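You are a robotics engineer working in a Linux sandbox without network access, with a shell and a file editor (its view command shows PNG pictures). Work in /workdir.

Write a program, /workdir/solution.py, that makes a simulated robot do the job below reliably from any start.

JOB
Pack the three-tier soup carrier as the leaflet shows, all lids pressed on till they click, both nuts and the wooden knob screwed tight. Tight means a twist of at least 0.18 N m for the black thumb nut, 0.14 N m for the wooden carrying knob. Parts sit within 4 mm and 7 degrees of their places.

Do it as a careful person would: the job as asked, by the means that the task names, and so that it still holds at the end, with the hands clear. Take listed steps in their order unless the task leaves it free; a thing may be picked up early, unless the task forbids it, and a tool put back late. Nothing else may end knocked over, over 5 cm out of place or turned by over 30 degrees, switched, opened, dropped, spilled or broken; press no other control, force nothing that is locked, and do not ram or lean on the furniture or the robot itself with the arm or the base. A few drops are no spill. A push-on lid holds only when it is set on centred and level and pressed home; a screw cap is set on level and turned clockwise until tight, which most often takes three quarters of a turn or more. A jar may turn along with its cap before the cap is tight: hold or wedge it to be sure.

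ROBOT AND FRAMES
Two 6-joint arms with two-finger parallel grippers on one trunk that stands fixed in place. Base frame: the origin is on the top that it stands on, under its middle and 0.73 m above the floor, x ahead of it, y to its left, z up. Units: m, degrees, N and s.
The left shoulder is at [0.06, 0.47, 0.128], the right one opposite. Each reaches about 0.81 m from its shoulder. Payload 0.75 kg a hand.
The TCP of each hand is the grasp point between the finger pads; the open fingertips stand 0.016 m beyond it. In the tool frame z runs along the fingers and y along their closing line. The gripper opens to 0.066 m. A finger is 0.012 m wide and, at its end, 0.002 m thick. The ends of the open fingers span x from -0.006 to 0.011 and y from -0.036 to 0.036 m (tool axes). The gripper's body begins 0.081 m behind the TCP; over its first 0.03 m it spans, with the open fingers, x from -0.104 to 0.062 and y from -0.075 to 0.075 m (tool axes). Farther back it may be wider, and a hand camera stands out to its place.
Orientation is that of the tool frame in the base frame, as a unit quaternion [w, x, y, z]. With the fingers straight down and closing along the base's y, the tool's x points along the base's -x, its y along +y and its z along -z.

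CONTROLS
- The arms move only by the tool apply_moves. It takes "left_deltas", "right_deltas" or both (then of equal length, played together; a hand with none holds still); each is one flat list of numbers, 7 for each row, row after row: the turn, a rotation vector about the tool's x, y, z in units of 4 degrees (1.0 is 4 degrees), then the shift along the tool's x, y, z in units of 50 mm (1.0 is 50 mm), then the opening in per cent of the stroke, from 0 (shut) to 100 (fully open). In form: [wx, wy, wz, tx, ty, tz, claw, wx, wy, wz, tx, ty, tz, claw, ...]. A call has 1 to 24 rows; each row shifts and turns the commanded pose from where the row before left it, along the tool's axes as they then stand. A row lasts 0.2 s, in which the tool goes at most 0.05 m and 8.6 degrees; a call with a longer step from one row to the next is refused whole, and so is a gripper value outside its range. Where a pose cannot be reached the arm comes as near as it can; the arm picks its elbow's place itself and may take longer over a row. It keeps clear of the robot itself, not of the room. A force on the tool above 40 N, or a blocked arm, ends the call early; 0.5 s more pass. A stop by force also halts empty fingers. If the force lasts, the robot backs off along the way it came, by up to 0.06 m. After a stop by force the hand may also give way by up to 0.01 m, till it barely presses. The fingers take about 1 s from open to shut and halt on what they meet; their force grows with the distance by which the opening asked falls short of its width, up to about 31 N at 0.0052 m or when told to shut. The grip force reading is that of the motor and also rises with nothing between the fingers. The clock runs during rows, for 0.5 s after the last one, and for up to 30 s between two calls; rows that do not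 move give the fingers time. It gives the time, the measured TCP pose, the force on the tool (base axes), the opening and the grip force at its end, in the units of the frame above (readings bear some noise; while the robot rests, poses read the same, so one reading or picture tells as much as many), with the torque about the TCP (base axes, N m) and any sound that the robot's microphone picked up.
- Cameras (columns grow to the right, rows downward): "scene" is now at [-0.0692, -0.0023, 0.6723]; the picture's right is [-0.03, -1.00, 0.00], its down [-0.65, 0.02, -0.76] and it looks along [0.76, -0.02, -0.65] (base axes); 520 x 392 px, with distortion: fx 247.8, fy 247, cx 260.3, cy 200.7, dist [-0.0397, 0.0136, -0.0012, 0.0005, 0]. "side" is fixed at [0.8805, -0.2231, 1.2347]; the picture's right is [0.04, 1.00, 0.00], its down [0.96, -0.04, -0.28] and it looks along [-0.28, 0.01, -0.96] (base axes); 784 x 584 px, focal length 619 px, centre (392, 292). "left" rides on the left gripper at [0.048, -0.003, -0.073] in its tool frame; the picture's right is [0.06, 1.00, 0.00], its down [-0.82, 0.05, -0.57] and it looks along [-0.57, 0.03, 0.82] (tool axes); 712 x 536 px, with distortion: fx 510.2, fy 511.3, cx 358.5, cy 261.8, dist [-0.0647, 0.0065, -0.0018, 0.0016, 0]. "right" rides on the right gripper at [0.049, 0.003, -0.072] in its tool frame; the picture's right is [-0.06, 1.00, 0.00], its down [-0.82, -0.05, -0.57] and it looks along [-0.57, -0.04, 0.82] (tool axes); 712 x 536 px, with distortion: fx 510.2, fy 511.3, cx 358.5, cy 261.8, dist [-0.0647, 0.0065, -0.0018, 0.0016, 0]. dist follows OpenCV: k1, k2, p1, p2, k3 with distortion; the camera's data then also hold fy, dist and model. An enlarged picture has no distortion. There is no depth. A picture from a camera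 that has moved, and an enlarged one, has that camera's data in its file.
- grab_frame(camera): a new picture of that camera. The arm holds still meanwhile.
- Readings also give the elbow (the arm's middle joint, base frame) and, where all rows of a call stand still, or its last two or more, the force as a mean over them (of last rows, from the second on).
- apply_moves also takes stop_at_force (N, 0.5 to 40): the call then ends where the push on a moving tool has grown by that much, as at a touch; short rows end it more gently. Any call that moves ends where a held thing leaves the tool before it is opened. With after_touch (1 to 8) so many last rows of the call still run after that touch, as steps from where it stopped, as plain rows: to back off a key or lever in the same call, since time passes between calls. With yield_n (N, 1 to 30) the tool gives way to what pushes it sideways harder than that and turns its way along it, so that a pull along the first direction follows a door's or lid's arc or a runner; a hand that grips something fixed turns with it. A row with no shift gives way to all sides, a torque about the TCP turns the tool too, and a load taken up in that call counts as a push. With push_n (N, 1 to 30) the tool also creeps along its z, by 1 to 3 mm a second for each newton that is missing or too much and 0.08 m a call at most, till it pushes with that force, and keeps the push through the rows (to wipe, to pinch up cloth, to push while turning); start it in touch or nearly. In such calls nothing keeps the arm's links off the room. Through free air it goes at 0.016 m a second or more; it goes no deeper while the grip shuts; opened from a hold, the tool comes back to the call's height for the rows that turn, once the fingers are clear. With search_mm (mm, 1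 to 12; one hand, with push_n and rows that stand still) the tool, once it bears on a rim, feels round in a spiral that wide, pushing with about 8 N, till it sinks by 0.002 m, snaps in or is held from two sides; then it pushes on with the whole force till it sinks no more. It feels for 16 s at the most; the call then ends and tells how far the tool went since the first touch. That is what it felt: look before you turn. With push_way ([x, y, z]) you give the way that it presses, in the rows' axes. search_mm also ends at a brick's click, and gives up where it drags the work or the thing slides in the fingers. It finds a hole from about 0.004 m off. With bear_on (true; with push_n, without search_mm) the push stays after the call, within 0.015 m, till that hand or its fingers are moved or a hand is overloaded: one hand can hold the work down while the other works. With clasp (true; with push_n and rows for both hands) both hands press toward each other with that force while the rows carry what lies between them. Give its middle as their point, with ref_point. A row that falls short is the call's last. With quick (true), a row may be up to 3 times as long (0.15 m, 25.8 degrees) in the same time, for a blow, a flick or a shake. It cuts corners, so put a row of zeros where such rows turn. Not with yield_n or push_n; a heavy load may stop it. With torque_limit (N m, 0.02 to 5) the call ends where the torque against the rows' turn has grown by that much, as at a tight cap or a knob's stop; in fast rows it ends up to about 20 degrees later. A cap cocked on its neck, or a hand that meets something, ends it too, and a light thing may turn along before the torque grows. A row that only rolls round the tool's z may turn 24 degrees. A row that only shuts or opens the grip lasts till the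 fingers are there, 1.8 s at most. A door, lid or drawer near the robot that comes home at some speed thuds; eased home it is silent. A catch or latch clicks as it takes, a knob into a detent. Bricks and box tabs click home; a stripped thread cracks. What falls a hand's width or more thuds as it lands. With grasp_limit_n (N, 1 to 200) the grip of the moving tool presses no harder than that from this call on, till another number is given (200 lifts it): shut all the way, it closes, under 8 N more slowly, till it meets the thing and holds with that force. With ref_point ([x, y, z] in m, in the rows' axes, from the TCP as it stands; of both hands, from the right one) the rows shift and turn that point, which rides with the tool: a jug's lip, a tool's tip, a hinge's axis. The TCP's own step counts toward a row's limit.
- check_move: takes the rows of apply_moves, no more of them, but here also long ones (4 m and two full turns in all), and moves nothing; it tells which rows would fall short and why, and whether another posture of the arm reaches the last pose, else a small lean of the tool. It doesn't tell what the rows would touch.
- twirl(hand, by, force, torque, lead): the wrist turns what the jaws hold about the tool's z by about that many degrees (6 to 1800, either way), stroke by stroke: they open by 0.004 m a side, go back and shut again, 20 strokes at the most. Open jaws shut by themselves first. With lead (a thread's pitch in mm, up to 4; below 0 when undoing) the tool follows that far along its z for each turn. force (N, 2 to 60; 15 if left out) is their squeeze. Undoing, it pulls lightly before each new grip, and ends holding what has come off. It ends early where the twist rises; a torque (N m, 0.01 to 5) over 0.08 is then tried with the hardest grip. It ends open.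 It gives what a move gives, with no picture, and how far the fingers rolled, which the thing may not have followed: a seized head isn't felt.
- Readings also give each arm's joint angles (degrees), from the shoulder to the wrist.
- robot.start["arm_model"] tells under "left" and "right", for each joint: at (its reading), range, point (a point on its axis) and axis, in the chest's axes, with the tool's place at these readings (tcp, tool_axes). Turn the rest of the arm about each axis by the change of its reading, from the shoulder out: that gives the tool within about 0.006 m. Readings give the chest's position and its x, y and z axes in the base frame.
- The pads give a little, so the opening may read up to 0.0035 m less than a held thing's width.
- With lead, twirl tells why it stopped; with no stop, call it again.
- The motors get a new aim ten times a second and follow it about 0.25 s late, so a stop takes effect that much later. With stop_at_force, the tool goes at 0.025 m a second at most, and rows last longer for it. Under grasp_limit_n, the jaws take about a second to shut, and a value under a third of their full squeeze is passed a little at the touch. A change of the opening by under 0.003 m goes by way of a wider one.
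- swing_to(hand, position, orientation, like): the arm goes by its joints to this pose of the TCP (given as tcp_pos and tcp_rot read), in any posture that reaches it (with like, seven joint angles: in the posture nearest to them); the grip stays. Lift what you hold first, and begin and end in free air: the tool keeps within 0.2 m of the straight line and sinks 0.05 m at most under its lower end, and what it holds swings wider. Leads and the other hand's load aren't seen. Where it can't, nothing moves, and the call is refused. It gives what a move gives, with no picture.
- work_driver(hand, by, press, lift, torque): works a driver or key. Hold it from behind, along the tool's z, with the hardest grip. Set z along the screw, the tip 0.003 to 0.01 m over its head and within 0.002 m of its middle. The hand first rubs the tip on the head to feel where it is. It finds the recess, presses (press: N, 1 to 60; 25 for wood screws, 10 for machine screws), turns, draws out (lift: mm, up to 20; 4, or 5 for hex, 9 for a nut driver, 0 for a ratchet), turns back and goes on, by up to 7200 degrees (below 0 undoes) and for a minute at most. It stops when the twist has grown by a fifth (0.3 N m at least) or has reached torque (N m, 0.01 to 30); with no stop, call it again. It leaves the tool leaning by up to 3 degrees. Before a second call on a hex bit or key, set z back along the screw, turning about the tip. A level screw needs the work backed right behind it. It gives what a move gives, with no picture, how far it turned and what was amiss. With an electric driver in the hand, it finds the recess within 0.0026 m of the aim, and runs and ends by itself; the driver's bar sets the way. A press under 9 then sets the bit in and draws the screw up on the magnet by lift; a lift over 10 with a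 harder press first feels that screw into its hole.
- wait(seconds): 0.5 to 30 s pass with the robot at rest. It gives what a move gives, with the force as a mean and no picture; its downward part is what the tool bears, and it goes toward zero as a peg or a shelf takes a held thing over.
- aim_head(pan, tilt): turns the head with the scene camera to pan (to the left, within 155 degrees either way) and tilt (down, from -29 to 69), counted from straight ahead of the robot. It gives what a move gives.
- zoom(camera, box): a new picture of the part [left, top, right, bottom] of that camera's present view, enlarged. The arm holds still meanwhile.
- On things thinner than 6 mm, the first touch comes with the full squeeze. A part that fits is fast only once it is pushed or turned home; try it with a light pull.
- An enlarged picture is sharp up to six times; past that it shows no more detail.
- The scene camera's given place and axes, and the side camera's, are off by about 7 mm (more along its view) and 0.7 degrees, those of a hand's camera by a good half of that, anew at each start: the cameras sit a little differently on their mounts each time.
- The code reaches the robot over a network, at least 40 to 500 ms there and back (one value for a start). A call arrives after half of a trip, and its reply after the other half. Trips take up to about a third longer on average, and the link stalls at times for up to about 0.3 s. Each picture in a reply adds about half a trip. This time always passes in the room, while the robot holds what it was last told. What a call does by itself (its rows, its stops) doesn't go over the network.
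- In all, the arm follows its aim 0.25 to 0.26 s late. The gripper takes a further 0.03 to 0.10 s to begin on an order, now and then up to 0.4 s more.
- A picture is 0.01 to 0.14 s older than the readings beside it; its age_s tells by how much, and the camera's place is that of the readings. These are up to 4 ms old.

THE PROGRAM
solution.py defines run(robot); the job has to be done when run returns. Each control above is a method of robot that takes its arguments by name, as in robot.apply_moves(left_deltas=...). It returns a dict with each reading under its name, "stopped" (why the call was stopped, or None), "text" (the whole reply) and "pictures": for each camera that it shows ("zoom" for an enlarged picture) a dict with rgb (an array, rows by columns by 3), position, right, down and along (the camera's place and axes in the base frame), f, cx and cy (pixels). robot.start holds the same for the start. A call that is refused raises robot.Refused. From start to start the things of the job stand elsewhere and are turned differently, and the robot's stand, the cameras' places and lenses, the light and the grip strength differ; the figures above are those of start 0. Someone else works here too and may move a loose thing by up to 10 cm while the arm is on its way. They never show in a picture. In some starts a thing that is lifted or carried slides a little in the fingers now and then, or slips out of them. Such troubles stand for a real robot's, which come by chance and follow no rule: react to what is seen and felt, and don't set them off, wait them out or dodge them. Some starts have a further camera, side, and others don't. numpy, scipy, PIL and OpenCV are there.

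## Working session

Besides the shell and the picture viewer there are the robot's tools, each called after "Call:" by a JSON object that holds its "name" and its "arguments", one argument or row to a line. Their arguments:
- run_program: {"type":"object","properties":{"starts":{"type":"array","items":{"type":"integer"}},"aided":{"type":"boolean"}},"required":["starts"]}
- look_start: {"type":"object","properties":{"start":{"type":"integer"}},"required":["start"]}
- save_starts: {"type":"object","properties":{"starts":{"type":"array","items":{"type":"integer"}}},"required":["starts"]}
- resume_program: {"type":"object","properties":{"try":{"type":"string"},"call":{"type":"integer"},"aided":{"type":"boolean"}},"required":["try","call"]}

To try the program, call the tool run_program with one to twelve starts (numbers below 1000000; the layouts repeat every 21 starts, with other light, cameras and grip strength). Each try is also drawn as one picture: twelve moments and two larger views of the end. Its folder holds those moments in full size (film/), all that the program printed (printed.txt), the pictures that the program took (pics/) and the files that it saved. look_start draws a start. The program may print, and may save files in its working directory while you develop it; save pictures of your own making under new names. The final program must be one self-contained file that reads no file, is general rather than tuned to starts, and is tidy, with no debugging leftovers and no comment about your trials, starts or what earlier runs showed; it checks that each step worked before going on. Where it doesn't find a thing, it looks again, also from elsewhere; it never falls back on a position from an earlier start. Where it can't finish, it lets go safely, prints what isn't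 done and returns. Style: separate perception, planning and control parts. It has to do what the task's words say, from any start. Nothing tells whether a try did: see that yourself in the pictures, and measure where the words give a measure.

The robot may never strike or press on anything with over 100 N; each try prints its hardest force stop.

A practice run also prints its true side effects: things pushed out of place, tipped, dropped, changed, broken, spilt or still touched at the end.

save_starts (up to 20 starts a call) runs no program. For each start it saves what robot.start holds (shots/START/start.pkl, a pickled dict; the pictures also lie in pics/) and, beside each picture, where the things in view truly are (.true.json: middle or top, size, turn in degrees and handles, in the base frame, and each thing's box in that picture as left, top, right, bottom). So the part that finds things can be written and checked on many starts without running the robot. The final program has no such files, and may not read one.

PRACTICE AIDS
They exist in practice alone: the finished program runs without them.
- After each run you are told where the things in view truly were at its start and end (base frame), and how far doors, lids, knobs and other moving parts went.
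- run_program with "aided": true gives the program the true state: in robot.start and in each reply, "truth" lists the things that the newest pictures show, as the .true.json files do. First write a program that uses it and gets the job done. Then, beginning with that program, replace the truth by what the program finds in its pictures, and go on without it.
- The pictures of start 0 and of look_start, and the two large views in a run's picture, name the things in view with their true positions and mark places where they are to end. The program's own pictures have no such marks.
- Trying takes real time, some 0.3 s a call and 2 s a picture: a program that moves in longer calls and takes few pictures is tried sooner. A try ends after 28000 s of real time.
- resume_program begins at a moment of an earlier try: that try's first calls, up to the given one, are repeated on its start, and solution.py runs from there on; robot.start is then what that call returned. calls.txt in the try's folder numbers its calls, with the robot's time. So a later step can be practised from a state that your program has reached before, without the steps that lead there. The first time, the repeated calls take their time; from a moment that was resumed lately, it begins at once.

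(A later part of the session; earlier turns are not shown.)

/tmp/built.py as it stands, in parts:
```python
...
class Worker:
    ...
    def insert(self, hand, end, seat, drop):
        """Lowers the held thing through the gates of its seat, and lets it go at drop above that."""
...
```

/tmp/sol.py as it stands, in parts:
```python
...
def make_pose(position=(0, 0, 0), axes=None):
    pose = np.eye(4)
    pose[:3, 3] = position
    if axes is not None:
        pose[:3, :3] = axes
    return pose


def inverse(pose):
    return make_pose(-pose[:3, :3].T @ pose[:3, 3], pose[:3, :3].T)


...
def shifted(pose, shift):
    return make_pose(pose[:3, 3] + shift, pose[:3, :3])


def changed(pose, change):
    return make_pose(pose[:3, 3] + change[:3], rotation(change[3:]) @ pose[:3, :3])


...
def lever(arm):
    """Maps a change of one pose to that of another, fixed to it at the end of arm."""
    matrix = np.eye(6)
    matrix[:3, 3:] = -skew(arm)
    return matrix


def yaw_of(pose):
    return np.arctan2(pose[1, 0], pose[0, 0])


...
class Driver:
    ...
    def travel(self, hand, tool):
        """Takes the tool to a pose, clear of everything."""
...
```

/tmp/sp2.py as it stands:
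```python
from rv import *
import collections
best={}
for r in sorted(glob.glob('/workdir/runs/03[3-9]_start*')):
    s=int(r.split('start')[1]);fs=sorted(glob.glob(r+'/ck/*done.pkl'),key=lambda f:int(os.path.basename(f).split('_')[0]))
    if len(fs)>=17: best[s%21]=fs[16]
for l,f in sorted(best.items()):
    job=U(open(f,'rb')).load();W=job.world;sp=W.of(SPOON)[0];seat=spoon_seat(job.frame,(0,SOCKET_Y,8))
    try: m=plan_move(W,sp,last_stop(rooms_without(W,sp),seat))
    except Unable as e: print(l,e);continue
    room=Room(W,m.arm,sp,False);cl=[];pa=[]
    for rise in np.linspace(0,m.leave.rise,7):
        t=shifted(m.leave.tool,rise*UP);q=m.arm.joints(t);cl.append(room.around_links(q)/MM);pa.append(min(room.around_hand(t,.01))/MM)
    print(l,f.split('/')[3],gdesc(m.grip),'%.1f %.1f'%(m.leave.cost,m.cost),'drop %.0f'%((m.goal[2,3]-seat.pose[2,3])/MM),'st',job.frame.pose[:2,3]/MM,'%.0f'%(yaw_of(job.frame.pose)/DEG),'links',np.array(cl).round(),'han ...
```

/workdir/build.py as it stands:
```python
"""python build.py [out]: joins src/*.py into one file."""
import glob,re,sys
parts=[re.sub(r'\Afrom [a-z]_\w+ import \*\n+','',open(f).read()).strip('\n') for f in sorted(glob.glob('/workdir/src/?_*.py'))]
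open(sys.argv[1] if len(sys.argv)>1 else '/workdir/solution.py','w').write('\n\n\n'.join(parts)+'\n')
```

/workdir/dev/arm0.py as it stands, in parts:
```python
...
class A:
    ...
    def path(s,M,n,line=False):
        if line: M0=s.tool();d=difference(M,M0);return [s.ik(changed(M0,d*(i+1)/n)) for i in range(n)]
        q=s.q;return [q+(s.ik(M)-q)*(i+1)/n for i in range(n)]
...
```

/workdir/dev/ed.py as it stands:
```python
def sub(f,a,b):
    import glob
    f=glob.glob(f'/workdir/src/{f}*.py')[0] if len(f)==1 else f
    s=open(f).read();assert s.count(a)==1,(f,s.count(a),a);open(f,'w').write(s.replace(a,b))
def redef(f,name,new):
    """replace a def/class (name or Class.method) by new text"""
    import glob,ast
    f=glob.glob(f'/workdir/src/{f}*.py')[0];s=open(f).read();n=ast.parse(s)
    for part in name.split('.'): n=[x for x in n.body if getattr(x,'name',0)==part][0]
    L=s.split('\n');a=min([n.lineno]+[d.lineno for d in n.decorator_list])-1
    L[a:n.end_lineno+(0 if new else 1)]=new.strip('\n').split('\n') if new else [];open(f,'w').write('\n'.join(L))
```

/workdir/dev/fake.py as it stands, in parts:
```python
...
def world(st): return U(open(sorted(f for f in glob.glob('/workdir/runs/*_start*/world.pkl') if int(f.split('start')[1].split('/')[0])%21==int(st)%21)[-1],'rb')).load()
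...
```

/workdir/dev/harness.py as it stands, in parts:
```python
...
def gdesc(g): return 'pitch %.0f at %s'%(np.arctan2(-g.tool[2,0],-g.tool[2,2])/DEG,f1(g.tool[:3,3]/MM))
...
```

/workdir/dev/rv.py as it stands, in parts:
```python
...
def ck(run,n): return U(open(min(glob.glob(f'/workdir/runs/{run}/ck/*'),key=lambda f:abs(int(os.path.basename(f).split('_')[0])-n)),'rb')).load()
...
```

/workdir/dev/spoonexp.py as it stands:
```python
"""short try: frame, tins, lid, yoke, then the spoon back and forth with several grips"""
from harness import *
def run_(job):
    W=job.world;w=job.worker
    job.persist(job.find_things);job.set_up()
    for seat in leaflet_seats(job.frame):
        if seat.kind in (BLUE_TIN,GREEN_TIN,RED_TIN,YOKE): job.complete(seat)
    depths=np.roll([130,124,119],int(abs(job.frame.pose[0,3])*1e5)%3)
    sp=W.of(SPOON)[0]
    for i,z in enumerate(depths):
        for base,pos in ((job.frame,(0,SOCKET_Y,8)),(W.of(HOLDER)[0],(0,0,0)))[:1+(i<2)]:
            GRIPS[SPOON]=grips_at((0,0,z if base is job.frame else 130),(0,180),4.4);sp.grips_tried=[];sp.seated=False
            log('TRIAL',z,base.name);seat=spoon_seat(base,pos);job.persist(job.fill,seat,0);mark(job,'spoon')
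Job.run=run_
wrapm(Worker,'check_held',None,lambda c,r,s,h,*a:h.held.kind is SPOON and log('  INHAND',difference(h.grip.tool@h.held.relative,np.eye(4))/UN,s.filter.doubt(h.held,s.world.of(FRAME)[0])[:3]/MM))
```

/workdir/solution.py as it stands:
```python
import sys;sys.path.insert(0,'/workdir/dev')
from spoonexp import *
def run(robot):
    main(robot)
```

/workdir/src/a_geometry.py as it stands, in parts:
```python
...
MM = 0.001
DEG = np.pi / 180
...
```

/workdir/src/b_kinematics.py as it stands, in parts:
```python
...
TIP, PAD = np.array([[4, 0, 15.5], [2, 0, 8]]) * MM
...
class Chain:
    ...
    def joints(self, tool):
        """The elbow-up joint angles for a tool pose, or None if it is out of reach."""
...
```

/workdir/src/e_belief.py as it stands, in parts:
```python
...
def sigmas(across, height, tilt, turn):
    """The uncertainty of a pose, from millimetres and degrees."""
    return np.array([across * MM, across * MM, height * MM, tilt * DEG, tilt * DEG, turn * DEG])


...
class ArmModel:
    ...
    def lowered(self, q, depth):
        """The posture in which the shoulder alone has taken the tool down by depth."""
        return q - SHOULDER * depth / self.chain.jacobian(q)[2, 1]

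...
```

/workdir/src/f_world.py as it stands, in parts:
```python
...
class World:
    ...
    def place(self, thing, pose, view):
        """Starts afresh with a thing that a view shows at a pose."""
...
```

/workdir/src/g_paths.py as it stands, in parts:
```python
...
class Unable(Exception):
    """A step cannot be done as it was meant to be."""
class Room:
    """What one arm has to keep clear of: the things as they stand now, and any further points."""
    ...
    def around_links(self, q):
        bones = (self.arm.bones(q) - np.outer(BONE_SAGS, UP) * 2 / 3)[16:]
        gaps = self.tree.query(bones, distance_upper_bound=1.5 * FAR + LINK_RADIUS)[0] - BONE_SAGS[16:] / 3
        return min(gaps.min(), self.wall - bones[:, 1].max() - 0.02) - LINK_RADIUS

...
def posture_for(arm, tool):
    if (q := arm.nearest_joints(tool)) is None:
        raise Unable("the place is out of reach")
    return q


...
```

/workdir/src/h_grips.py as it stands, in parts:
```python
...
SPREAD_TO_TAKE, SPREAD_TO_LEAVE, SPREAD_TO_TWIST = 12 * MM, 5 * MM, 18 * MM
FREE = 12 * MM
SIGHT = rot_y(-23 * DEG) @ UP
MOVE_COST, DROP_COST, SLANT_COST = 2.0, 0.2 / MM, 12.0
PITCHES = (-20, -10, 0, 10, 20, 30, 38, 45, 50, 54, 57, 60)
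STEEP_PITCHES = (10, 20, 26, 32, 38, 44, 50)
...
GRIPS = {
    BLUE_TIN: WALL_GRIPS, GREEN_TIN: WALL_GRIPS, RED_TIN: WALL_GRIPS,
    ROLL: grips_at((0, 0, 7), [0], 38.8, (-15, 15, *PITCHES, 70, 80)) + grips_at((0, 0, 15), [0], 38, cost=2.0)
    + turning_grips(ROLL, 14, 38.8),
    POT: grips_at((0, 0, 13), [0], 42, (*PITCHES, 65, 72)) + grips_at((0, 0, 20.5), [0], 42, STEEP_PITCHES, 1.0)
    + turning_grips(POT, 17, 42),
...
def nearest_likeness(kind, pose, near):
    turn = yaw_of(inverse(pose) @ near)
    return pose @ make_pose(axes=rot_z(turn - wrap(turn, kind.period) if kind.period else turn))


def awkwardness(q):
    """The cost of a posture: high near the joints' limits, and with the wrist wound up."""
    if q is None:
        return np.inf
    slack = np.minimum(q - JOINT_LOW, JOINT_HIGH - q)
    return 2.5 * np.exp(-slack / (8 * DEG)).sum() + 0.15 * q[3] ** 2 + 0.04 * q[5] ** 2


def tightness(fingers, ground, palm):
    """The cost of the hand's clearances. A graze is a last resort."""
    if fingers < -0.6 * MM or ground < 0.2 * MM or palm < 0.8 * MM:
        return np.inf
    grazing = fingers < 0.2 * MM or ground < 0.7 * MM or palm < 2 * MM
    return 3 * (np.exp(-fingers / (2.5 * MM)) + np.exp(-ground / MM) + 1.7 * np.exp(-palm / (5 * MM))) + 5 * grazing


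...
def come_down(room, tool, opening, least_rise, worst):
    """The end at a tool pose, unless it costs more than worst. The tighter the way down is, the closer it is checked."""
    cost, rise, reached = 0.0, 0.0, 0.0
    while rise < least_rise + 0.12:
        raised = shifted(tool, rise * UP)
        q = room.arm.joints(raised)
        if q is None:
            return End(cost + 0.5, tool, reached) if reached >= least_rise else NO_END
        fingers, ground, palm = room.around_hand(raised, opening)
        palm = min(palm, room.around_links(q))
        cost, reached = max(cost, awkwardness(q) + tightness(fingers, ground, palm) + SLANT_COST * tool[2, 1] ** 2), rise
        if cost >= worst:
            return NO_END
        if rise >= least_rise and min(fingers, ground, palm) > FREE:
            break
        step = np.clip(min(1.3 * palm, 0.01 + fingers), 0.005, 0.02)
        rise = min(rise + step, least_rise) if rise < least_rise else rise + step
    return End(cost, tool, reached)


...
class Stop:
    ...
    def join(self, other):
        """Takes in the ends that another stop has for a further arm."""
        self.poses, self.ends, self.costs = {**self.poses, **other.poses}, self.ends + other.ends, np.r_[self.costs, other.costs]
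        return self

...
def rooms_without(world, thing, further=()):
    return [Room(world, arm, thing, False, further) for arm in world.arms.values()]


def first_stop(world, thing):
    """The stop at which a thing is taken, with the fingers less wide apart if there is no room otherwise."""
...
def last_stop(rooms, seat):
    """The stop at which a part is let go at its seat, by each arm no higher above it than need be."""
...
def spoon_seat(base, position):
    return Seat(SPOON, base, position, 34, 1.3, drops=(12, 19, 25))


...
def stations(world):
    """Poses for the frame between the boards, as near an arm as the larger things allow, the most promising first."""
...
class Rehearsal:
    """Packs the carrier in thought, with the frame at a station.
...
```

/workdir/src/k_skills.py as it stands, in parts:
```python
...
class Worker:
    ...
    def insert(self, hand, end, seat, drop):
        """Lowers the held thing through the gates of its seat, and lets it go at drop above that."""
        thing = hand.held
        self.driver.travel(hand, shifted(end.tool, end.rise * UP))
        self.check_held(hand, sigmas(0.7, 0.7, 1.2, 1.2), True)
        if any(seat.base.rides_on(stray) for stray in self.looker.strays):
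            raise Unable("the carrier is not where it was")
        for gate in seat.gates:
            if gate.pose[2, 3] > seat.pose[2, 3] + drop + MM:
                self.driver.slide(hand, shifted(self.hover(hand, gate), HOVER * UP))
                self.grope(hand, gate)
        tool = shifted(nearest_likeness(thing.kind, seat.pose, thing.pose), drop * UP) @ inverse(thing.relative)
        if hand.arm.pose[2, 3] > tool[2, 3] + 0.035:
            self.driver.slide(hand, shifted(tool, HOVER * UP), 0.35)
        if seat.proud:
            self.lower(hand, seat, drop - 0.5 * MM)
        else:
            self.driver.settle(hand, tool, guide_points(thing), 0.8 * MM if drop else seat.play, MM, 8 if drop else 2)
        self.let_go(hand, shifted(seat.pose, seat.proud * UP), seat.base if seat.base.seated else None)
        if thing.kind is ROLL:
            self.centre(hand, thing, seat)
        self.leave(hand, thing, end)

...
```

```bash
cd /workdir && cat > /tmp/e3.py <<'E'
from ed import *
redef('k','Worker.hover','''    def holding(self, hand, place):
        """The tool pose that has the held thing at a place, set straight unless the arm has no room for that."""
        thing, room = hand.held, Room(self.world, hand.arm, with_other_arm=False)
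        for pose, needed in ((nearest_likeness(thing.kind, place, thing.pose), MM), (thing.pose, -3 * MM)):
            tool = make_pose(place[:3, 3], pose[:3, :3]) @ inverse(thing.relative)
            if room.around_links(posture_for(hand.arm, tool)) > needed:
                return tool
        raise Unable(f"there is no room for the arm as the {thing.name} lies in the hand")

    def hover(self, hand, gate):
        """The tool pose that has the held thing just over a gate."""
        arm = hand.arm
        tool = arm.tool(arm.lowered(posture_for(arm, self.holding(hand, gate.pose)), -HOVER))
        return shifted(tool, -CREEP * tool[:3, 2] * [1, 1, 0])
''')
sub('k','''        tool = shifted(nearest_likeness(thing.kind, seat.pose, thing.pose), drop * UP) @ inverse(thing.relative)
''','''        tool = self.holding(hand, shifted(seat.pose, drop * UP))
''')
E
./py /tmp/e3.py; cp dev/stub.py solution.py; cat solution.py; time ./fk 31 27 2>&1 | tail -5
```

```text
import sys;sys.path.insert(0,'/workdir/dev')
from harness import *
def run(robot):
    main(robot)
27 calls 870 cpu 83 moves 24 strokes 45 ['b', 'b', 'b', 'b', 'm'] {}
31 calls 1107 cpu 261 moves 29 strokes 73 ['m', 'b', 'b'] {'he arm as the spoon lies in the hand': 1}
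real	4m21.205s
user	5m42.641s
sys	0m0.465s
```

```bash
cd /workdir && cat dev/fake.py; ls /tmp/fake* | head; grep -n -B14 -A8 "no room for the arm" /tmp/fake*31*/log.txt 2>/dev/null | cut -c1-170
```

```text
"""blind dry run: python dev/fake.py S  (log in /tmp/fakeS/log.txt)"""
import sys;sys.path.insert(0,'/workdir/dev')
from harness import *
import harness
class Fake:
    class Refused(Exception): pass
    def __init__(s,W):
        s.C={h:a.chain for h,a in W.arms.items()};s.q={h:a.q.copy() for h,a in W.arms.items()};s.cmd={h:s.C[h].tool(s.q[h]) for h in SIDES};s.o={h:FULL_OPENING for h in SIDES};s.t=0;s.W=W;s.width=0;s.start=s.read()
    def read(s):
        r=dict(clock=s.t,stopped=None,text='clock')
        for h in SIDES:
            T,Pp,_=s.C[h].links(s.q[h]);r.update({h+'_tcp_pos':T[:3,3],h+'_tcp_rot':np.roll(Rotation.from_matrix(T[:3,:3]).as_quat(),1),h+'_elbow':Pp[2],h+'_opening':s.o[h],h+'_joint angles':np.insert(s.q[h]*JOINT_SIGNS[h]/DEG,2,0),h+'_ft_force':np.zeros(3),h+'_ft_torque':np.zeros(3)})
        return r
    def swing_to(s,hand,position,orientation,like): s.cmd[hand]=make_pose(position,Rotation.from_quat(np.roll(orientation,-1)).as_matrix());return s.apply_moves(noise=.05,**{hand+'_deltas':[0]*6+[s.o[hand]/FULL_OPENING*100]})
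    def wait(s,seconds): s.t+=seconds;return s.read()
    def apply_moves(s,**a):
        for h in SIDES:
            R=np.reshape(a.get(h+'_deltas',[]),(-1,7));assert len(R)<=24
            if len(R): s.t+=len(R)*.2+.8
            for r in R:
                assert norm(r[3:6])<=1 and (norm(r[:3])*4<=8.6*(1+2*a.get('quick',0)) or abs(r[2])<=6 and norm(r[[0,1,3,4,5]])<1e-6),r
                s.cmd[h]=s.cmd[h]@make_pose(r[3:6]*.05,rotation(r[:3]*4*DEG));c=s.C[h].joints(s.cmd[h]);t=s.C[h].weight_torques(c,s.W.arms[h].load);c=c+GIVE*t+rng.normal(size=6)*a.get('noise',.12)*DEG;b=FRICTION+LOADED_FRICTION*abs(t)
                s.q[h]=np.clip(s.q[h],c-b,c+b);s.o[h]=r[6]/100*FULL_OPENING or s.width
            if len(R)>8 and s.W.arms[h].load and s.W.arms[h].load[0]<.5 and rng.random()<.004:
                s.width=0;log('FAKE slip');return dict(s.read(),stopped='the held thing left the tool')
        return s.read()

def noise(*a): return rng.normal(size=6)*sigmas(*a)
def look(s,t,hand,all_eyes=False):
    if getattr(t,'blind',0)>0 or getattr(t,'moved',0): t.blind=getattr(t,'blind',0)-1;return False
    if rng.random()<.006: t.blind=1;log('FAKE blind');return False
    if not t.parent and not t.grips_tried and t.kind is not SPOON and rng.random()<.01: t.moved=1;log('FAKE moved');return False
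    for a in W.arms.values(): a.correct(np.r_[np.zeros(12),noise(.15,.1,0,0)-.05*(a.errors-a.e0)[12:18],np.zeros(6)])
    if getattr(t,'was',0) is not t.parent:
        t.correct(noise(1.2,1.2,2,2) if isinstance(t.parent,ArmModel) else noise(1.5 if t.kind is ROLL else .5 if t.parent or t.kind is SPOON else 1.3,.25,.3,0 if t.parent else 1));t.was=t.parent
    s.strays.discard(t);return True
def find_again(s,t):
    s.strays.discard(t);room=Room(W,W.arms['left'],None,False);tr=cKDTree(room.points[:,:2])
    for i in range(3000):
        p=t.last_spot[:2]+rng.normal(size=2)*(.03+i*3e-5);g=W.off_board(p)
        if tr.query(p)[0]>t.kind.radius+.008 and (g<-.5*t.kind.radius or g>t.kind.radius) and min(norm(p-a.chain.shoulder[:2]) for a in W.arms.values())<.68: break
    t.relative=make_pose([*p,BOARD_TOP*(g<0)],rot_z(t.yaw0));t.moved=0;log('FOUND',t.name,p/MM)
def dinit(s,robot): s.robot,s.reading,s.world,s.clicks=robot,F.start,W,0;s.hands={a:Hand(h,a) for h,a in W.arms.items()}
def linit(s,d): s.driver,s.world,s.busy,s.strays=d,W,set(),set()
os_=Worker.stroke
def stroke(s,h,t,g,*a):
    F.width=g.width-MM;r=os_(s,h,t,g,*a);t.turned=getattr(t,'turned',0)+r[0];t.relative[2,3]-=r[0]/THREAD_TURN*.0055*(t.turned<THREAD_TURN);return r[0],t.turned>THREAD_TURN
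def world(st): return U(open(sorted(f for f in glob.glob('/workdir/runs/*_start*/world.pkl') if int(f.split('start')[1].split('/')[0])%21==int(st)%21)[-1],'rb')).load()
if __name__=='__main__':
  Driver.__init__=dinit;Looker.__init__=linit;Looker.survey=lambda s:0;Looker.look=look;Looker.find_again=find_again;S.nomark=True;Looker.seek=lambda *a:0;Driver.push=lambda s,*a:setattr(s,'clicks',s.clicks+1);Worker.stroke=stroke
  wrapm(Worker,'take',lambda s,m:setattr(F,'width',m.grip.width-MM));wrapm(Worker,'carry',lambda *a:setattr(F,'width',.009))
  for st in sys.argv[1:]:
    rng=np.random.default_rng(int(st));W=world(st);os.makedirs(f'/tmp/fake{st}',exist_ok=True);os.chdir(f'/tmp/fake{st}');S.log=None;S.n=0
    F=Fake(W);S.robot=Spy(F)
    for t in W.things: t.grips_tried=[];t.yaw0=yaw_of(t.pose) if t.found else 0
    for a in W.arms.values(): a.e0=a.errors.copy()
    t=time.time();J=Job(S.robot)
    try: J.run();J.worker.stand_clear()
    except Unable as e: print(st,'GAVE UP',e,len(J.seats));P(open('job.pkl','wb')).dump(J)
    except Exception: print(traceback.format_exc()[-500:]);break
    L=open('log.txt').read();print(st,'calls',S.n,'cpu',round(time.time()-t),'moves',L.count('MOVE'),'strokes',L.count('stroke '),re.findall(r'FAKE (.)',L),dict(collections.Counter(l.split('UNABLE ')[1].split(' [')[0][-36:] for l in L.split('\n') if 'UNABLE' in l and not re.search('left the tool|as it should|where it was',l))),flush=True)
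/tmp/fake0:
log.txt

/tmp/fake1:
log.txt

/tmp/fake10:
job.pkl
log.txt

388-777 1562s     sink 1.0 [0.1 -0.1 -1.4] F [0.0 0.0 0.0]
389-779 1568s   stroke [-155.0 150.0] 14 0.11 -> 305 False [-73.8 3.0 175.2] [403.2 -16.4]
390-782 1573s     settle 1 [1.0 0.2 11.9] -> [-0.3 -0.1 0.5]
391-783 1574s     fingers [28.0]
392-784 1575s     sink 1.0 [0.1 -0.1 -1.2] F [0.0 0.0 0.0]
393-786 1582s   stroke [-25.0 25.0] 200 0.30 -> 46 False [-73.8 3.0 175.2] [403.2 -16.4]
394-789 1585s     settle 1 [-1.3 -0.6 12.4] -> [0.3 0.5 -0.2]
395-790 1586s     fingers [28.0]
396-791 1587s     sink 1.0 [0.1 -0.1 -0.9] F [0.0 0.0 0.0]
397-793 1594s   stroke [-25.0 25.0] 200 0.30 -> 46 False [-73.8 3.0 175.2] [403.2 -16.4]
398-797 1601s SEAT nut True [1.9 2.4 0.0 0.3 -0.1 0.0]
399-797 1601s MOVE spoon left pitch 30 at [-2.3 0.0 138.0] cost 0.3/4.0 [541.8 180.7 9.1] tilt 0 -> [360.5 -76.8 20.0] SEAT
400-802 1612s     settle 1 [-0.7 0.0 -4.0] -> [-0.2 -0.2 -0.6]
401-803 1613s     fingers [3.8]
402:805 1621s UNABLE there is no room for the arm as the spoon lies in the hand ['bring', 'insert', 'hover', 'holding']
403-806 1622s     fingers [3.8]
404-812 1641s     settle 2 [-1.8 -1.5 2.4] -> [0.1 0.3 -0.1]
405-813 1642s     sink 6.4 [0.5 -0.2 -7.0] F [0.0 0.0 0.0]
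406-813 1642s   gate True [-0.5 0.8 -4.3 0.2 0.4 0.0]
407-815 1644s     settle 2 [-0.6 0.9 25.7] -> [-0.0 -0.2 -0.3]
408-815 1644s     letgo [-0.0 -0.2 3.7] tilt 0
409-820 1656s MOVE spoon left pitch 30 at [2.3 -0.0 138.0] cost 0.3/4.0 [542.9 181.7 9.5] tilt 1 -> [360.5 -76.8 20.0] SEAT
410-825 1666s     fingers [3.8]
```

```bash
cd /workdir && sed -n '/^def passing_trouble/,/^def plan_rest/p' src/h_grips.py; grep -n "BONE_\|LINK_RADIUS" src/b_kinematics.py; sed -n '/def bones/,/^$/p' src/b_kinematics.py; cat > /tmp/sp3.py <<'E'
from rv import *
job=ck('040_start73',456);W=job.world;sp=W.of(SPOON)[0];seat=spoon_seat(job.frame,(0,SOCKET_Y,8))
fin=last_stop(rooms_without(W,sp),seat);st=first_stop(W,sp);arm=W.arms['left'];room=Room(W,arm,sp,False)
rng=np.random.default_rng(0)
for i in np.argsort(fin.costs+st.costs)[:8]:
    g=(GRIPS[SPOON]*2)[i];e=fin.ends[i];goal=e.tool@inverse(g.tool);cl=[]
    for k in range(40):
        rel=changed(inverse(g.tool),lever(inverse(g.tool)[:3,3]-PAD)@(rng.normal(size=6)*sigmas(1,1,2,2)));cl.append(min(room.around_links(posture_for(arm,goal@inverse(rel))),.03)/MM)
    print(gdesc(g),'%.1f'%(fin.costs+st.costs)[i],'q',arm.joints(e.tool)/DEG,'%.0f'%(room.around_links(arm.joints(e.tool))/MM),np.percentile(cl,[0,10,50]))
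E
./py /tmp/sp3.py
```

```text
def passing_trouble(world, thing, start, finish):
    """How hard it is to pass a thing to the other arm, where only that one can bring it to its last stop."""
    if thing.kind is SPOON:
        return start.to(finish) - MOVE_COST
    if start.by_one_arm_to(finish) <= start.by_a_rest_to(finish):
        return 0.0
    try:
        return max(plan_move(world, thing, finish).cost - start.by_a_rest_to(finish) - MOVE_COST, 0)
    except Unable:
        return np.inf


def hindrance(world, thing):
    """The small thing nearby without which a thing that is hard to take would be much easier to take, or None."""
    cost = min(first_stop(world, thing).costs.min(), 50)
    for other in sorted(world.known(), key=lambda other: norm(other.middle - thing.middle))[1:] if cost > 7 else ():
        if other.kind in SMALL_KINDS and not other.parent and norm(other.middle - thing.middle) < 0.16:
            cleared = copy.deepcopy(world)
            cleared.things[world.things.index(other)].lose()
            if first_stop(cleared, cleared.things[world.things.index(thing)]).costs.min() + first_stop(world, other).costs.min() + 3 < cost:
                return other
    return None


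def plan_end(world, arm, thing, poses, grip, spread):
    """The best end at one of the poses, as things stand now."""
    room = Room(world, arm, thing)
    return best_end(room, poses, grip, spread, free_rise(room, thing.kind, poses[0]))


def plan_leave(world, move):
    """The end at which the held thing comes to its move's goal, as it now lies in the hand."""
    thing, grip = move.thing, move.grip._replace(tool=inverse(move.thing.relative))
    end = plan_end(world, move.arm, thing, likenesses(thing.kind, move.goal, 0 if move.last else grip.slouch), grip, SPREAD_TO_LEAVE)
    if end is not NO_END:
        return end
    if np.any(np.abs(difference(grip.tool, move.grip.tool)) > sigmas(5, 5, 8, 8) * (2 if thing.kind is SPOON else 1)):
        raise Unable(f"the {thing.name} lies askew in the hand")
    return move.leave._replace(tool=move.leave.tool @ inverse(move.grip.tool) @ grip.tool)


def plan_rest(world, arm, thing, grip):
15:LINK_RADIUS = 0.027
16:BONE_SHARES = np.vstack([np.linspace([1, 0, 0], [0, 1, 0], 14, endpoint=False), np.linspace([0, 1, 0], [0, 0, 1], 15)])
17:BONE_SPREADS = np.interp(BONE_SHARES[:, 2], [0.2, 0.67], [0.024, 0.012])
19:BONE_SAGS = np.repeat(np.interp(BONE_SHARES[:, 1], [0.6, 0.75], [0, 0.018]), 2)
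80:        sides = [BONE_SHARES @ points[1:4] + np.outer(way * BONE_SPREADS, axes[1]) for way in (1, -1)]
    def bones(self, q):
        """The middles of the balls that make up the upper arm and the forearm, from the shoulder out."""
        _, points, axes = self.links(q)
        sides = [BONE_SHARES @ points[1:4] + np.outer(way * BONE_SPREADS, axes[1]) for way in (1, -1)]
        return np.stack(sides, 1).reshape(-1, 3)

pitch 30 at [2.3 -0.0 138.0] 1.8 q [-64.5  38.5  50.2  12.3  64.7 -36.6] 22 [ 2.3  7.9 22.3]
pitch 30 at [-2.3 0.0 138.0] 1.8 q [-64.5  38.5  50.2  12.3  64.7 -36.6] 22 [-5.5  8.5 20.2]
pitch 30 at [-2.3 0.0 143.0] 2.3 q [-64.5  38.6  49.2  12.2  65.7 -36.3] 22 [ 9.4 14.6 23.4]
pitch 30 at [2.3 -0.0 143.0] 2.3 q [-64.5  38.6  49.2  12.2  65.7 -36.3] 22 [ 4.7 13.4 22.1]
pitch 38 at [3.3 -0.0 137.9] 2.3 q [-65.9  33.2  62.5  20.3  52.4 -43.9] 210 [30.0 30.0 30.0]
pitch 38 at [-3.3 0.0 137.9] 2.3 q [-65.9  33.2  62.5  20.3  52.4 -43.9] 210 [30.0 30.0 30.0]
pitch 38 at [3.3 -0.0 142.9] 2.5 q [-65.9  33.1  61.7  20.0  53.2 -43.5] 210 [30.0 30.0 30.0]
pitch 38 at [-3.3 0.0 142.9] 2.5 q [-65.9  33.1  61.7  20.0  53.2 -43.5] 210 [21.6 30.0 30.0]
```

```bash
cd /workdir && cat > /tmp/e4.py <<'E'
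from ed import *
redef('k','Worker.holding','''    def holding(self, hand, pose):
        """The tool pose that has the held thing at a pose; where the arm has no room for that, as askew as it hangs."""
        thing, room = hand.held, Room(self.world, hand.arm, with_other_arm=False)
        for skew, needed in ((np.eye(3), MM), ((hand.grip.tool @ thing.relative)[:3, :3], -3 * MM)):
            tool = pose @ make_pose(axes=skew) @ inverse(thing.relative)
            if room.around_links(posture_for(hand.arm, tool)) > needed:
                return tool
        raise Unable(f"there is no room for the arm as the {thing.name} lies in the hand")
''')
redef('k','Worker.hover','''    def hover(self, hand, gate):
        """The tool pose that has the held thing just over a gate."""
        thing, arm = hand.held, hand.arm
        q = posture_for(arm, self.holding(hand, nearest_likeness(thing.kind, gate.pose, thing.pose)))
        tool = arm.tool(arm.lowered(q, -HOVER))
        return shifted(tool, -CREEP * tool[:3, 2] * [1, 1, 0])
''')
sub('k','''        tool = self.holding(hand, shifted(seat.pose, drop * UP))
''','''        tool = self.holding(hand, shifted(nearest_likeness(thing.kind, seat.pose, thing.pose), drop * UP))
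''')
sub('k','''        thing = hand.held
        self.driver.travel(hand, shifted(end.tool, end.rise * UP))
''','''        thing = hand.held
        self.driver.travel(hand, self.holding(hand, shifted(end.tool @ thing.relative, end.rise * UP)))
''')
sub('h','''        palm = min(palm, room.around_links(q))
        cost, reached = max(cost, awkwardness(q) + tightness(fingers, ground, palm) + SLANT_COST * tool[2, 1] ** 2), rise
''','''        tight = tightness(fingers, ground, min(palm, room.around_links(q) / ELBOW_SWAY))
        cost, reached = max(cost, awkwardness(q) + tight + SLANT_COST * tool[2, 1] ** 2), rise
''')
sub('h','''FREE = 12 * MM
''','''FREE = 12 * MM
# So many times farther than the palm does the elbow move when the hand is set straight.
ELBOW_SWAY = 2.3
''')
E
./py /tmp/e4.py; ./py /tmp/sp2.py | cut -c1-150 | grep -v "links \[[12][0-9][0-9]"; time ./fk 31 27 2>&1 | tail -5; grep STATION /tmp/fake{31,27}/log.txt
```

```text
4 039_start46 pitch 45 at [-4.2 0.0 142.5] 2.5 6.2 drop 12 st [372.1 -95.1] -53 links [ 24.0 216.0 215.0 215.0 215.0 215.0 215.0] hand 2 leaf [279.8 -
6 039_start69 pitch 45 at [-4.2 0.0 137.5] 3.0 7.1 drop 19 st [379.3 -34.6] -31 links [16.0 17.0 18.0 18.0 18.0 19.0 19.0] hand 2 leaf [265.9  55.3]
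11 039_start53 pitch 50 at [-4.8 0.0 142.0] 1.8 7.0 drop 19 st [422.8 -17.5] 90 links [23.0 23.0 23.0 23.0 23.0 23.0 22.0] hand 4 leaf [320.9  76.5]
13 037_start55 pitch 38 at [-3.3 0.0 142.9] 1.8 5.3 drop 12 st [392.6 -95.8] -62 links [ 25.0 215.0 215.0 215.0 216.0 216.0 216.0] hand 3 leaf [298.1 
27 calls 793 cpu 132 moves 26 strokes 34 ['m', 'm', 'b'] {}
31 calls 1221 cpu 239 moves 27 strokes 92 ['b', 'b', 'b'] {'no hand can take the roll': 1}
/tmp/fake31/log.txt:51 126s STATION [403.2 -16.4] -5 max trouble 6.1
/tmp/fake27/log.txt:37 102s STATION [364.3 52.2] 26 max trouble 4.1
real	3m59.085s
user	6m9.358s
sys	0m0.494s
```

```bash
cd /workdir && grep -B8 -A6 "no hand can take the roll" /tmp/fake31/log.txt | cut -c1-150; grep FASTEN /tmp/fake31/log.txt; cat > /tmp/st.py <<'E'
from fake import *
for st in sys.argv[1:]:
    W=world(st)
    for t in W.things: t.grips_tried=[]
    for s in stations(W):
        r=Rehearsal(W,s);print(st,s[:2,3]/MM,'%.0f'%(yaw_of(s)/DEG),'%.1f'%r.cost,' '.join('%d:%.1f'%(i,t) for i,t in enumerate(r.troubles) if t>2.8),len(r.troubles),flush=True)
E
./py /tmp/st.py 10 > /tmp/a & ./py /tmp/st.py 6 > /tmp/b; wait; cat /tmp/a /tmp/b
```

```text
134 326s     settle 1 [1.0 1.7 2.2] -> [0.1 0.6 -0.0]
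137 330s     fingers [37.0]
141 340s     settle 1 [0.5 0.5 3.4] -> [0.4 0.5 -0.2]
142 341s     sink 6.3 [-0.5 0.8 -7.0] F [0.0 0.0 0.0]
142 341s   gate True [-0.6 0.8 -4.3 0.5 0.2 -0.0]
144 343s     settle 2 [-0.6 0.8 -0.3] -> [-0.2 0.6 -1.0]
144 343s     letgo [-0.2 0.6 15.0] tilt 0
149 354s SEAT roll False [-2.9 -0.4 0.2 -0.1 -0.0 -0.0]
149 354s UNABLE no hand can take the roll ['f', 'fill', 'bring', 'plan_move']
149 354s SEAT roll True [-2.9 -0.4 0.2 -0.1 -0.0 -0.0]
149 354s MOVE green tin right pitch 15 at [0.1 58.7 50.9] cost 0.2/2.5 [648.7 -496.1 9.0] tilt 0 -> [402.6 -16.6 54.0] SEAT
155 371s     settle 1 [-0.4 -0.6 -1.7] -> [-0.1 0.3 -0.3]
156 373s     fingers [1.5]
162 392s     settle 1 [-0.3 0.2 3.6] -> [-0.3 0.3 -0.3]
163 393s     sink 6.8 [0.5 0.7 -6.9] F [0.0 0.0 0.0]
259 596s FASTEN pot lid right pitch 20 at [-2.9 0.0 36.8] cost 0.6 [371.6 -14.0 76.3]
294 678s FASTEN pot lid right pitch 20 at [-2.9 0.0 36.8] cost 0.5 [427.9 -17.5 76.6]
404 901s FASTEN steel lid left pitch 30 at [-4.3 0.0 46.0] cost 0.7 [402.8 -14.3 147.8]
463 1025s FASTEN nut right pitch 27 at [-5.0 0.0 22.6] cost 0.4 [476.2 -24.3 181.0]
814 1482s FASTEN nut right pitch 9 at [-1.7 0.0 22.5] cost 0.5 [330.1 -9.6 181.2]
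976 1828s FASTEN knob right pitch 21 at [-2.2 0.0 28.0] cost 0.4 [403.6 -17.8 180.4]
10 [412.1 -82.1] -35 19.4 30:9.8 31:2.9 52:5.8 55:14.2 61
10 [412.1 -82.1] -5 72.0 13:4.0 30:9.1 44:inf 52:5.8 55:inf 61
10 [412.1 -82.1] -60 18.4 13:3.1 30:15.6 52:5.8 55:3.1 61
10 [412.1 -82.1] 25 52.2 10:3.0 30:5.9 44:inf 49:3.3 52:5.8 55:9.6 61
10 [412.1 -82.1] 50 71.7 22:3.3 28:3.7 30:5.9 44:inf 49:3.4 52:5.8 55:inf 61
10 [403.2 -16.4] 25 52.1 4:2.9 7:3.5 10:4.2 13:3.1 22:3.4 28:3.7 30:5.2 44:inf 45:2.8 49:3.8 52:5.8 55:5.8 61
10 [403.2 -16.4] -5 14.9 4:4.0 10:2.9 13:4.1 22:3.2 28:3.8 30:5.2 49:3.8 52:5.8 55:6.1 61
10 [403.2 -16.4] 50 52.2 7:4.0 10:5.7 30:5.2 34:3.1 44:inf 49:3.0 52:5.8 55:5.8 61
10 [403.2 -16.4] -35 13.1 4:3.4 13:5.2 30:5.2 31:3.0 52:5.8 55:3.1 61
10 [403.2 -16.4] -60 12.3 4:3.0 7:3.0 10:2.8 13:4.0 30:5.2 31:2.9 52:5.8 61
6 [370.3 -31.3] -34 8.7 7:3.0 13:2.9 31:2.9 55:4.3 61
6 [370.3 -31.3] -4 9.8 13:3.4 49:3.0 55:6.1 61
6 [364.3  52.2] 26 8.4 45:3.2 55:4.1 61
6 [364.3  52.2] -4 8.6 29:3.2 55:4.1 61
6 [370.3 -31.3] -59 7.7 7:3.2 31:2.9 61
6 [364.3  52.2] 51 13.0 45:10.5 55:4.1 61
6 [370.3 -31.3] 26 51.0 13:4.1 44:inf 49:3.6 55:6.0 61
6 [364.3  52.2] -34 7.5 49:3.2 61
6 [370.3 -31.3] 51 9.9 13:3.0 55:6.3 61
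6 [364.3  52.2] -59 7.6 49:2.8 61
```

```bash
cd /workdir && for f in runs/03[5-9]_start*/log.txt runs/040_start*/log.txt; do s=${f#*start}; s=${s%/*}; grep -h STATION $f | sed -E "s/^[0-9]+ [0-9]+s/$((s%21)) ${f:5:3}_$s/"; done | sort -n | awk '{printf "%s%s", ($1!=p? "\n" $1 ":":""), " " $2 $4 "," $5 $6 "=" $9; p=$1}'
```

```text
 036_42[391.2,-91.0]119=2.8
1: 038_43[394.2,-91.0]118=2.7 039_64[394.2,-97.0]118=2.8 040_64[394.2,-94.0]118=2.7
2: 036_23[379.3,-40.3]140=2.9 037_44[382.2,-34.3]140=3.1 039_65[385.2,-40.3]140=2.9
3: 037_45[403.2,-88.1]120=3.0
4: 039_46[373.3,-94.0]-54=2.9 040_46[373.3,-94.0]-54=3.1
5: 037_47[382.2,-34.3]142=3.3
6: 036_27[373.3,-37.3]-34=2.8 037_48[373.3,-37.3]-34=3.0 039_69[370.3,-31.3]-34=3.0 040_69[370.3,-31.3]-34=3.5
7: 036_28[409.2,-85.1]152=5.7
8: 036_29[403.2,-22.4]120=5.7 039_50[394.2,-88.1]145=5.9
9: 036_30[421.1,-37.3]90=5.7 039_51[421.1,-34.3]145=4.4 040_51[421.1,-34.3]145=4.5
10: 036_31[406.2,-19.4]-35=4.7 037_52[403.2,-16.4]-35=5.3 039_73[406.2,-16.4]-35=5.3 040_73[403.2,-16.4]-35=5.2
11: 036_32[418.1,-16.4]144=5.0 039_53[418.1,-13.4]89=5.8 040_53[418.1,-13.4]90=5.8
12: 036_54[424.1,-100.0]120=3.6
13: 037_55[394.2,-97.0]-62=2.8 040_55[394.2,-97.0]-62=2.8
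14: 036_56[370.3,82.1]60=2.3 037_77[373.3,79.1]59=3.0 039_98[370.3,79.1]60=2.9 040_98[370.3,79.1]60=3.8
15: 037_36[376.3,-85.1]122=3.6
16: 037_37[352.3,-28.4]147=2.8 039_58[352.3,-28.4]147=2.8 040_58[352.3,-28.4]147=2.8
17: 036_38[358.3,94.0]35=2.8 037_59[358.3,97.0]35=1.9 039_80[358.3,97.0]60=1.9
18: 037_39[376.3,-40.3]145=3.2
19: 037_40[376.3,-40.3]120=inf 038_61[373.3,-31.3]145=3.0 039_82[376.3,-34.3]145=3.2
20: 036_41[406.2,-46.3]-47=3.6 040_41[406.2,-46.3]-77=4.5
```

```bash
cd /workdir && ./py -c "
from ed import *
sub('h','3.4 + 0.35 * len(rehearsals)','3.7 + 0.08 * len(rehearsals)')" ; grep -n "3.7 + 0.08" src/h_grips.py; python build.py /tmp/built.py && python -c "
import sys;sys.path.insert(0,'/tmp');import built;print('ok')"
```

```text
538:        if max(best.troubles) < 3.7 + 0.08 * len(rehearsals):
ok
```

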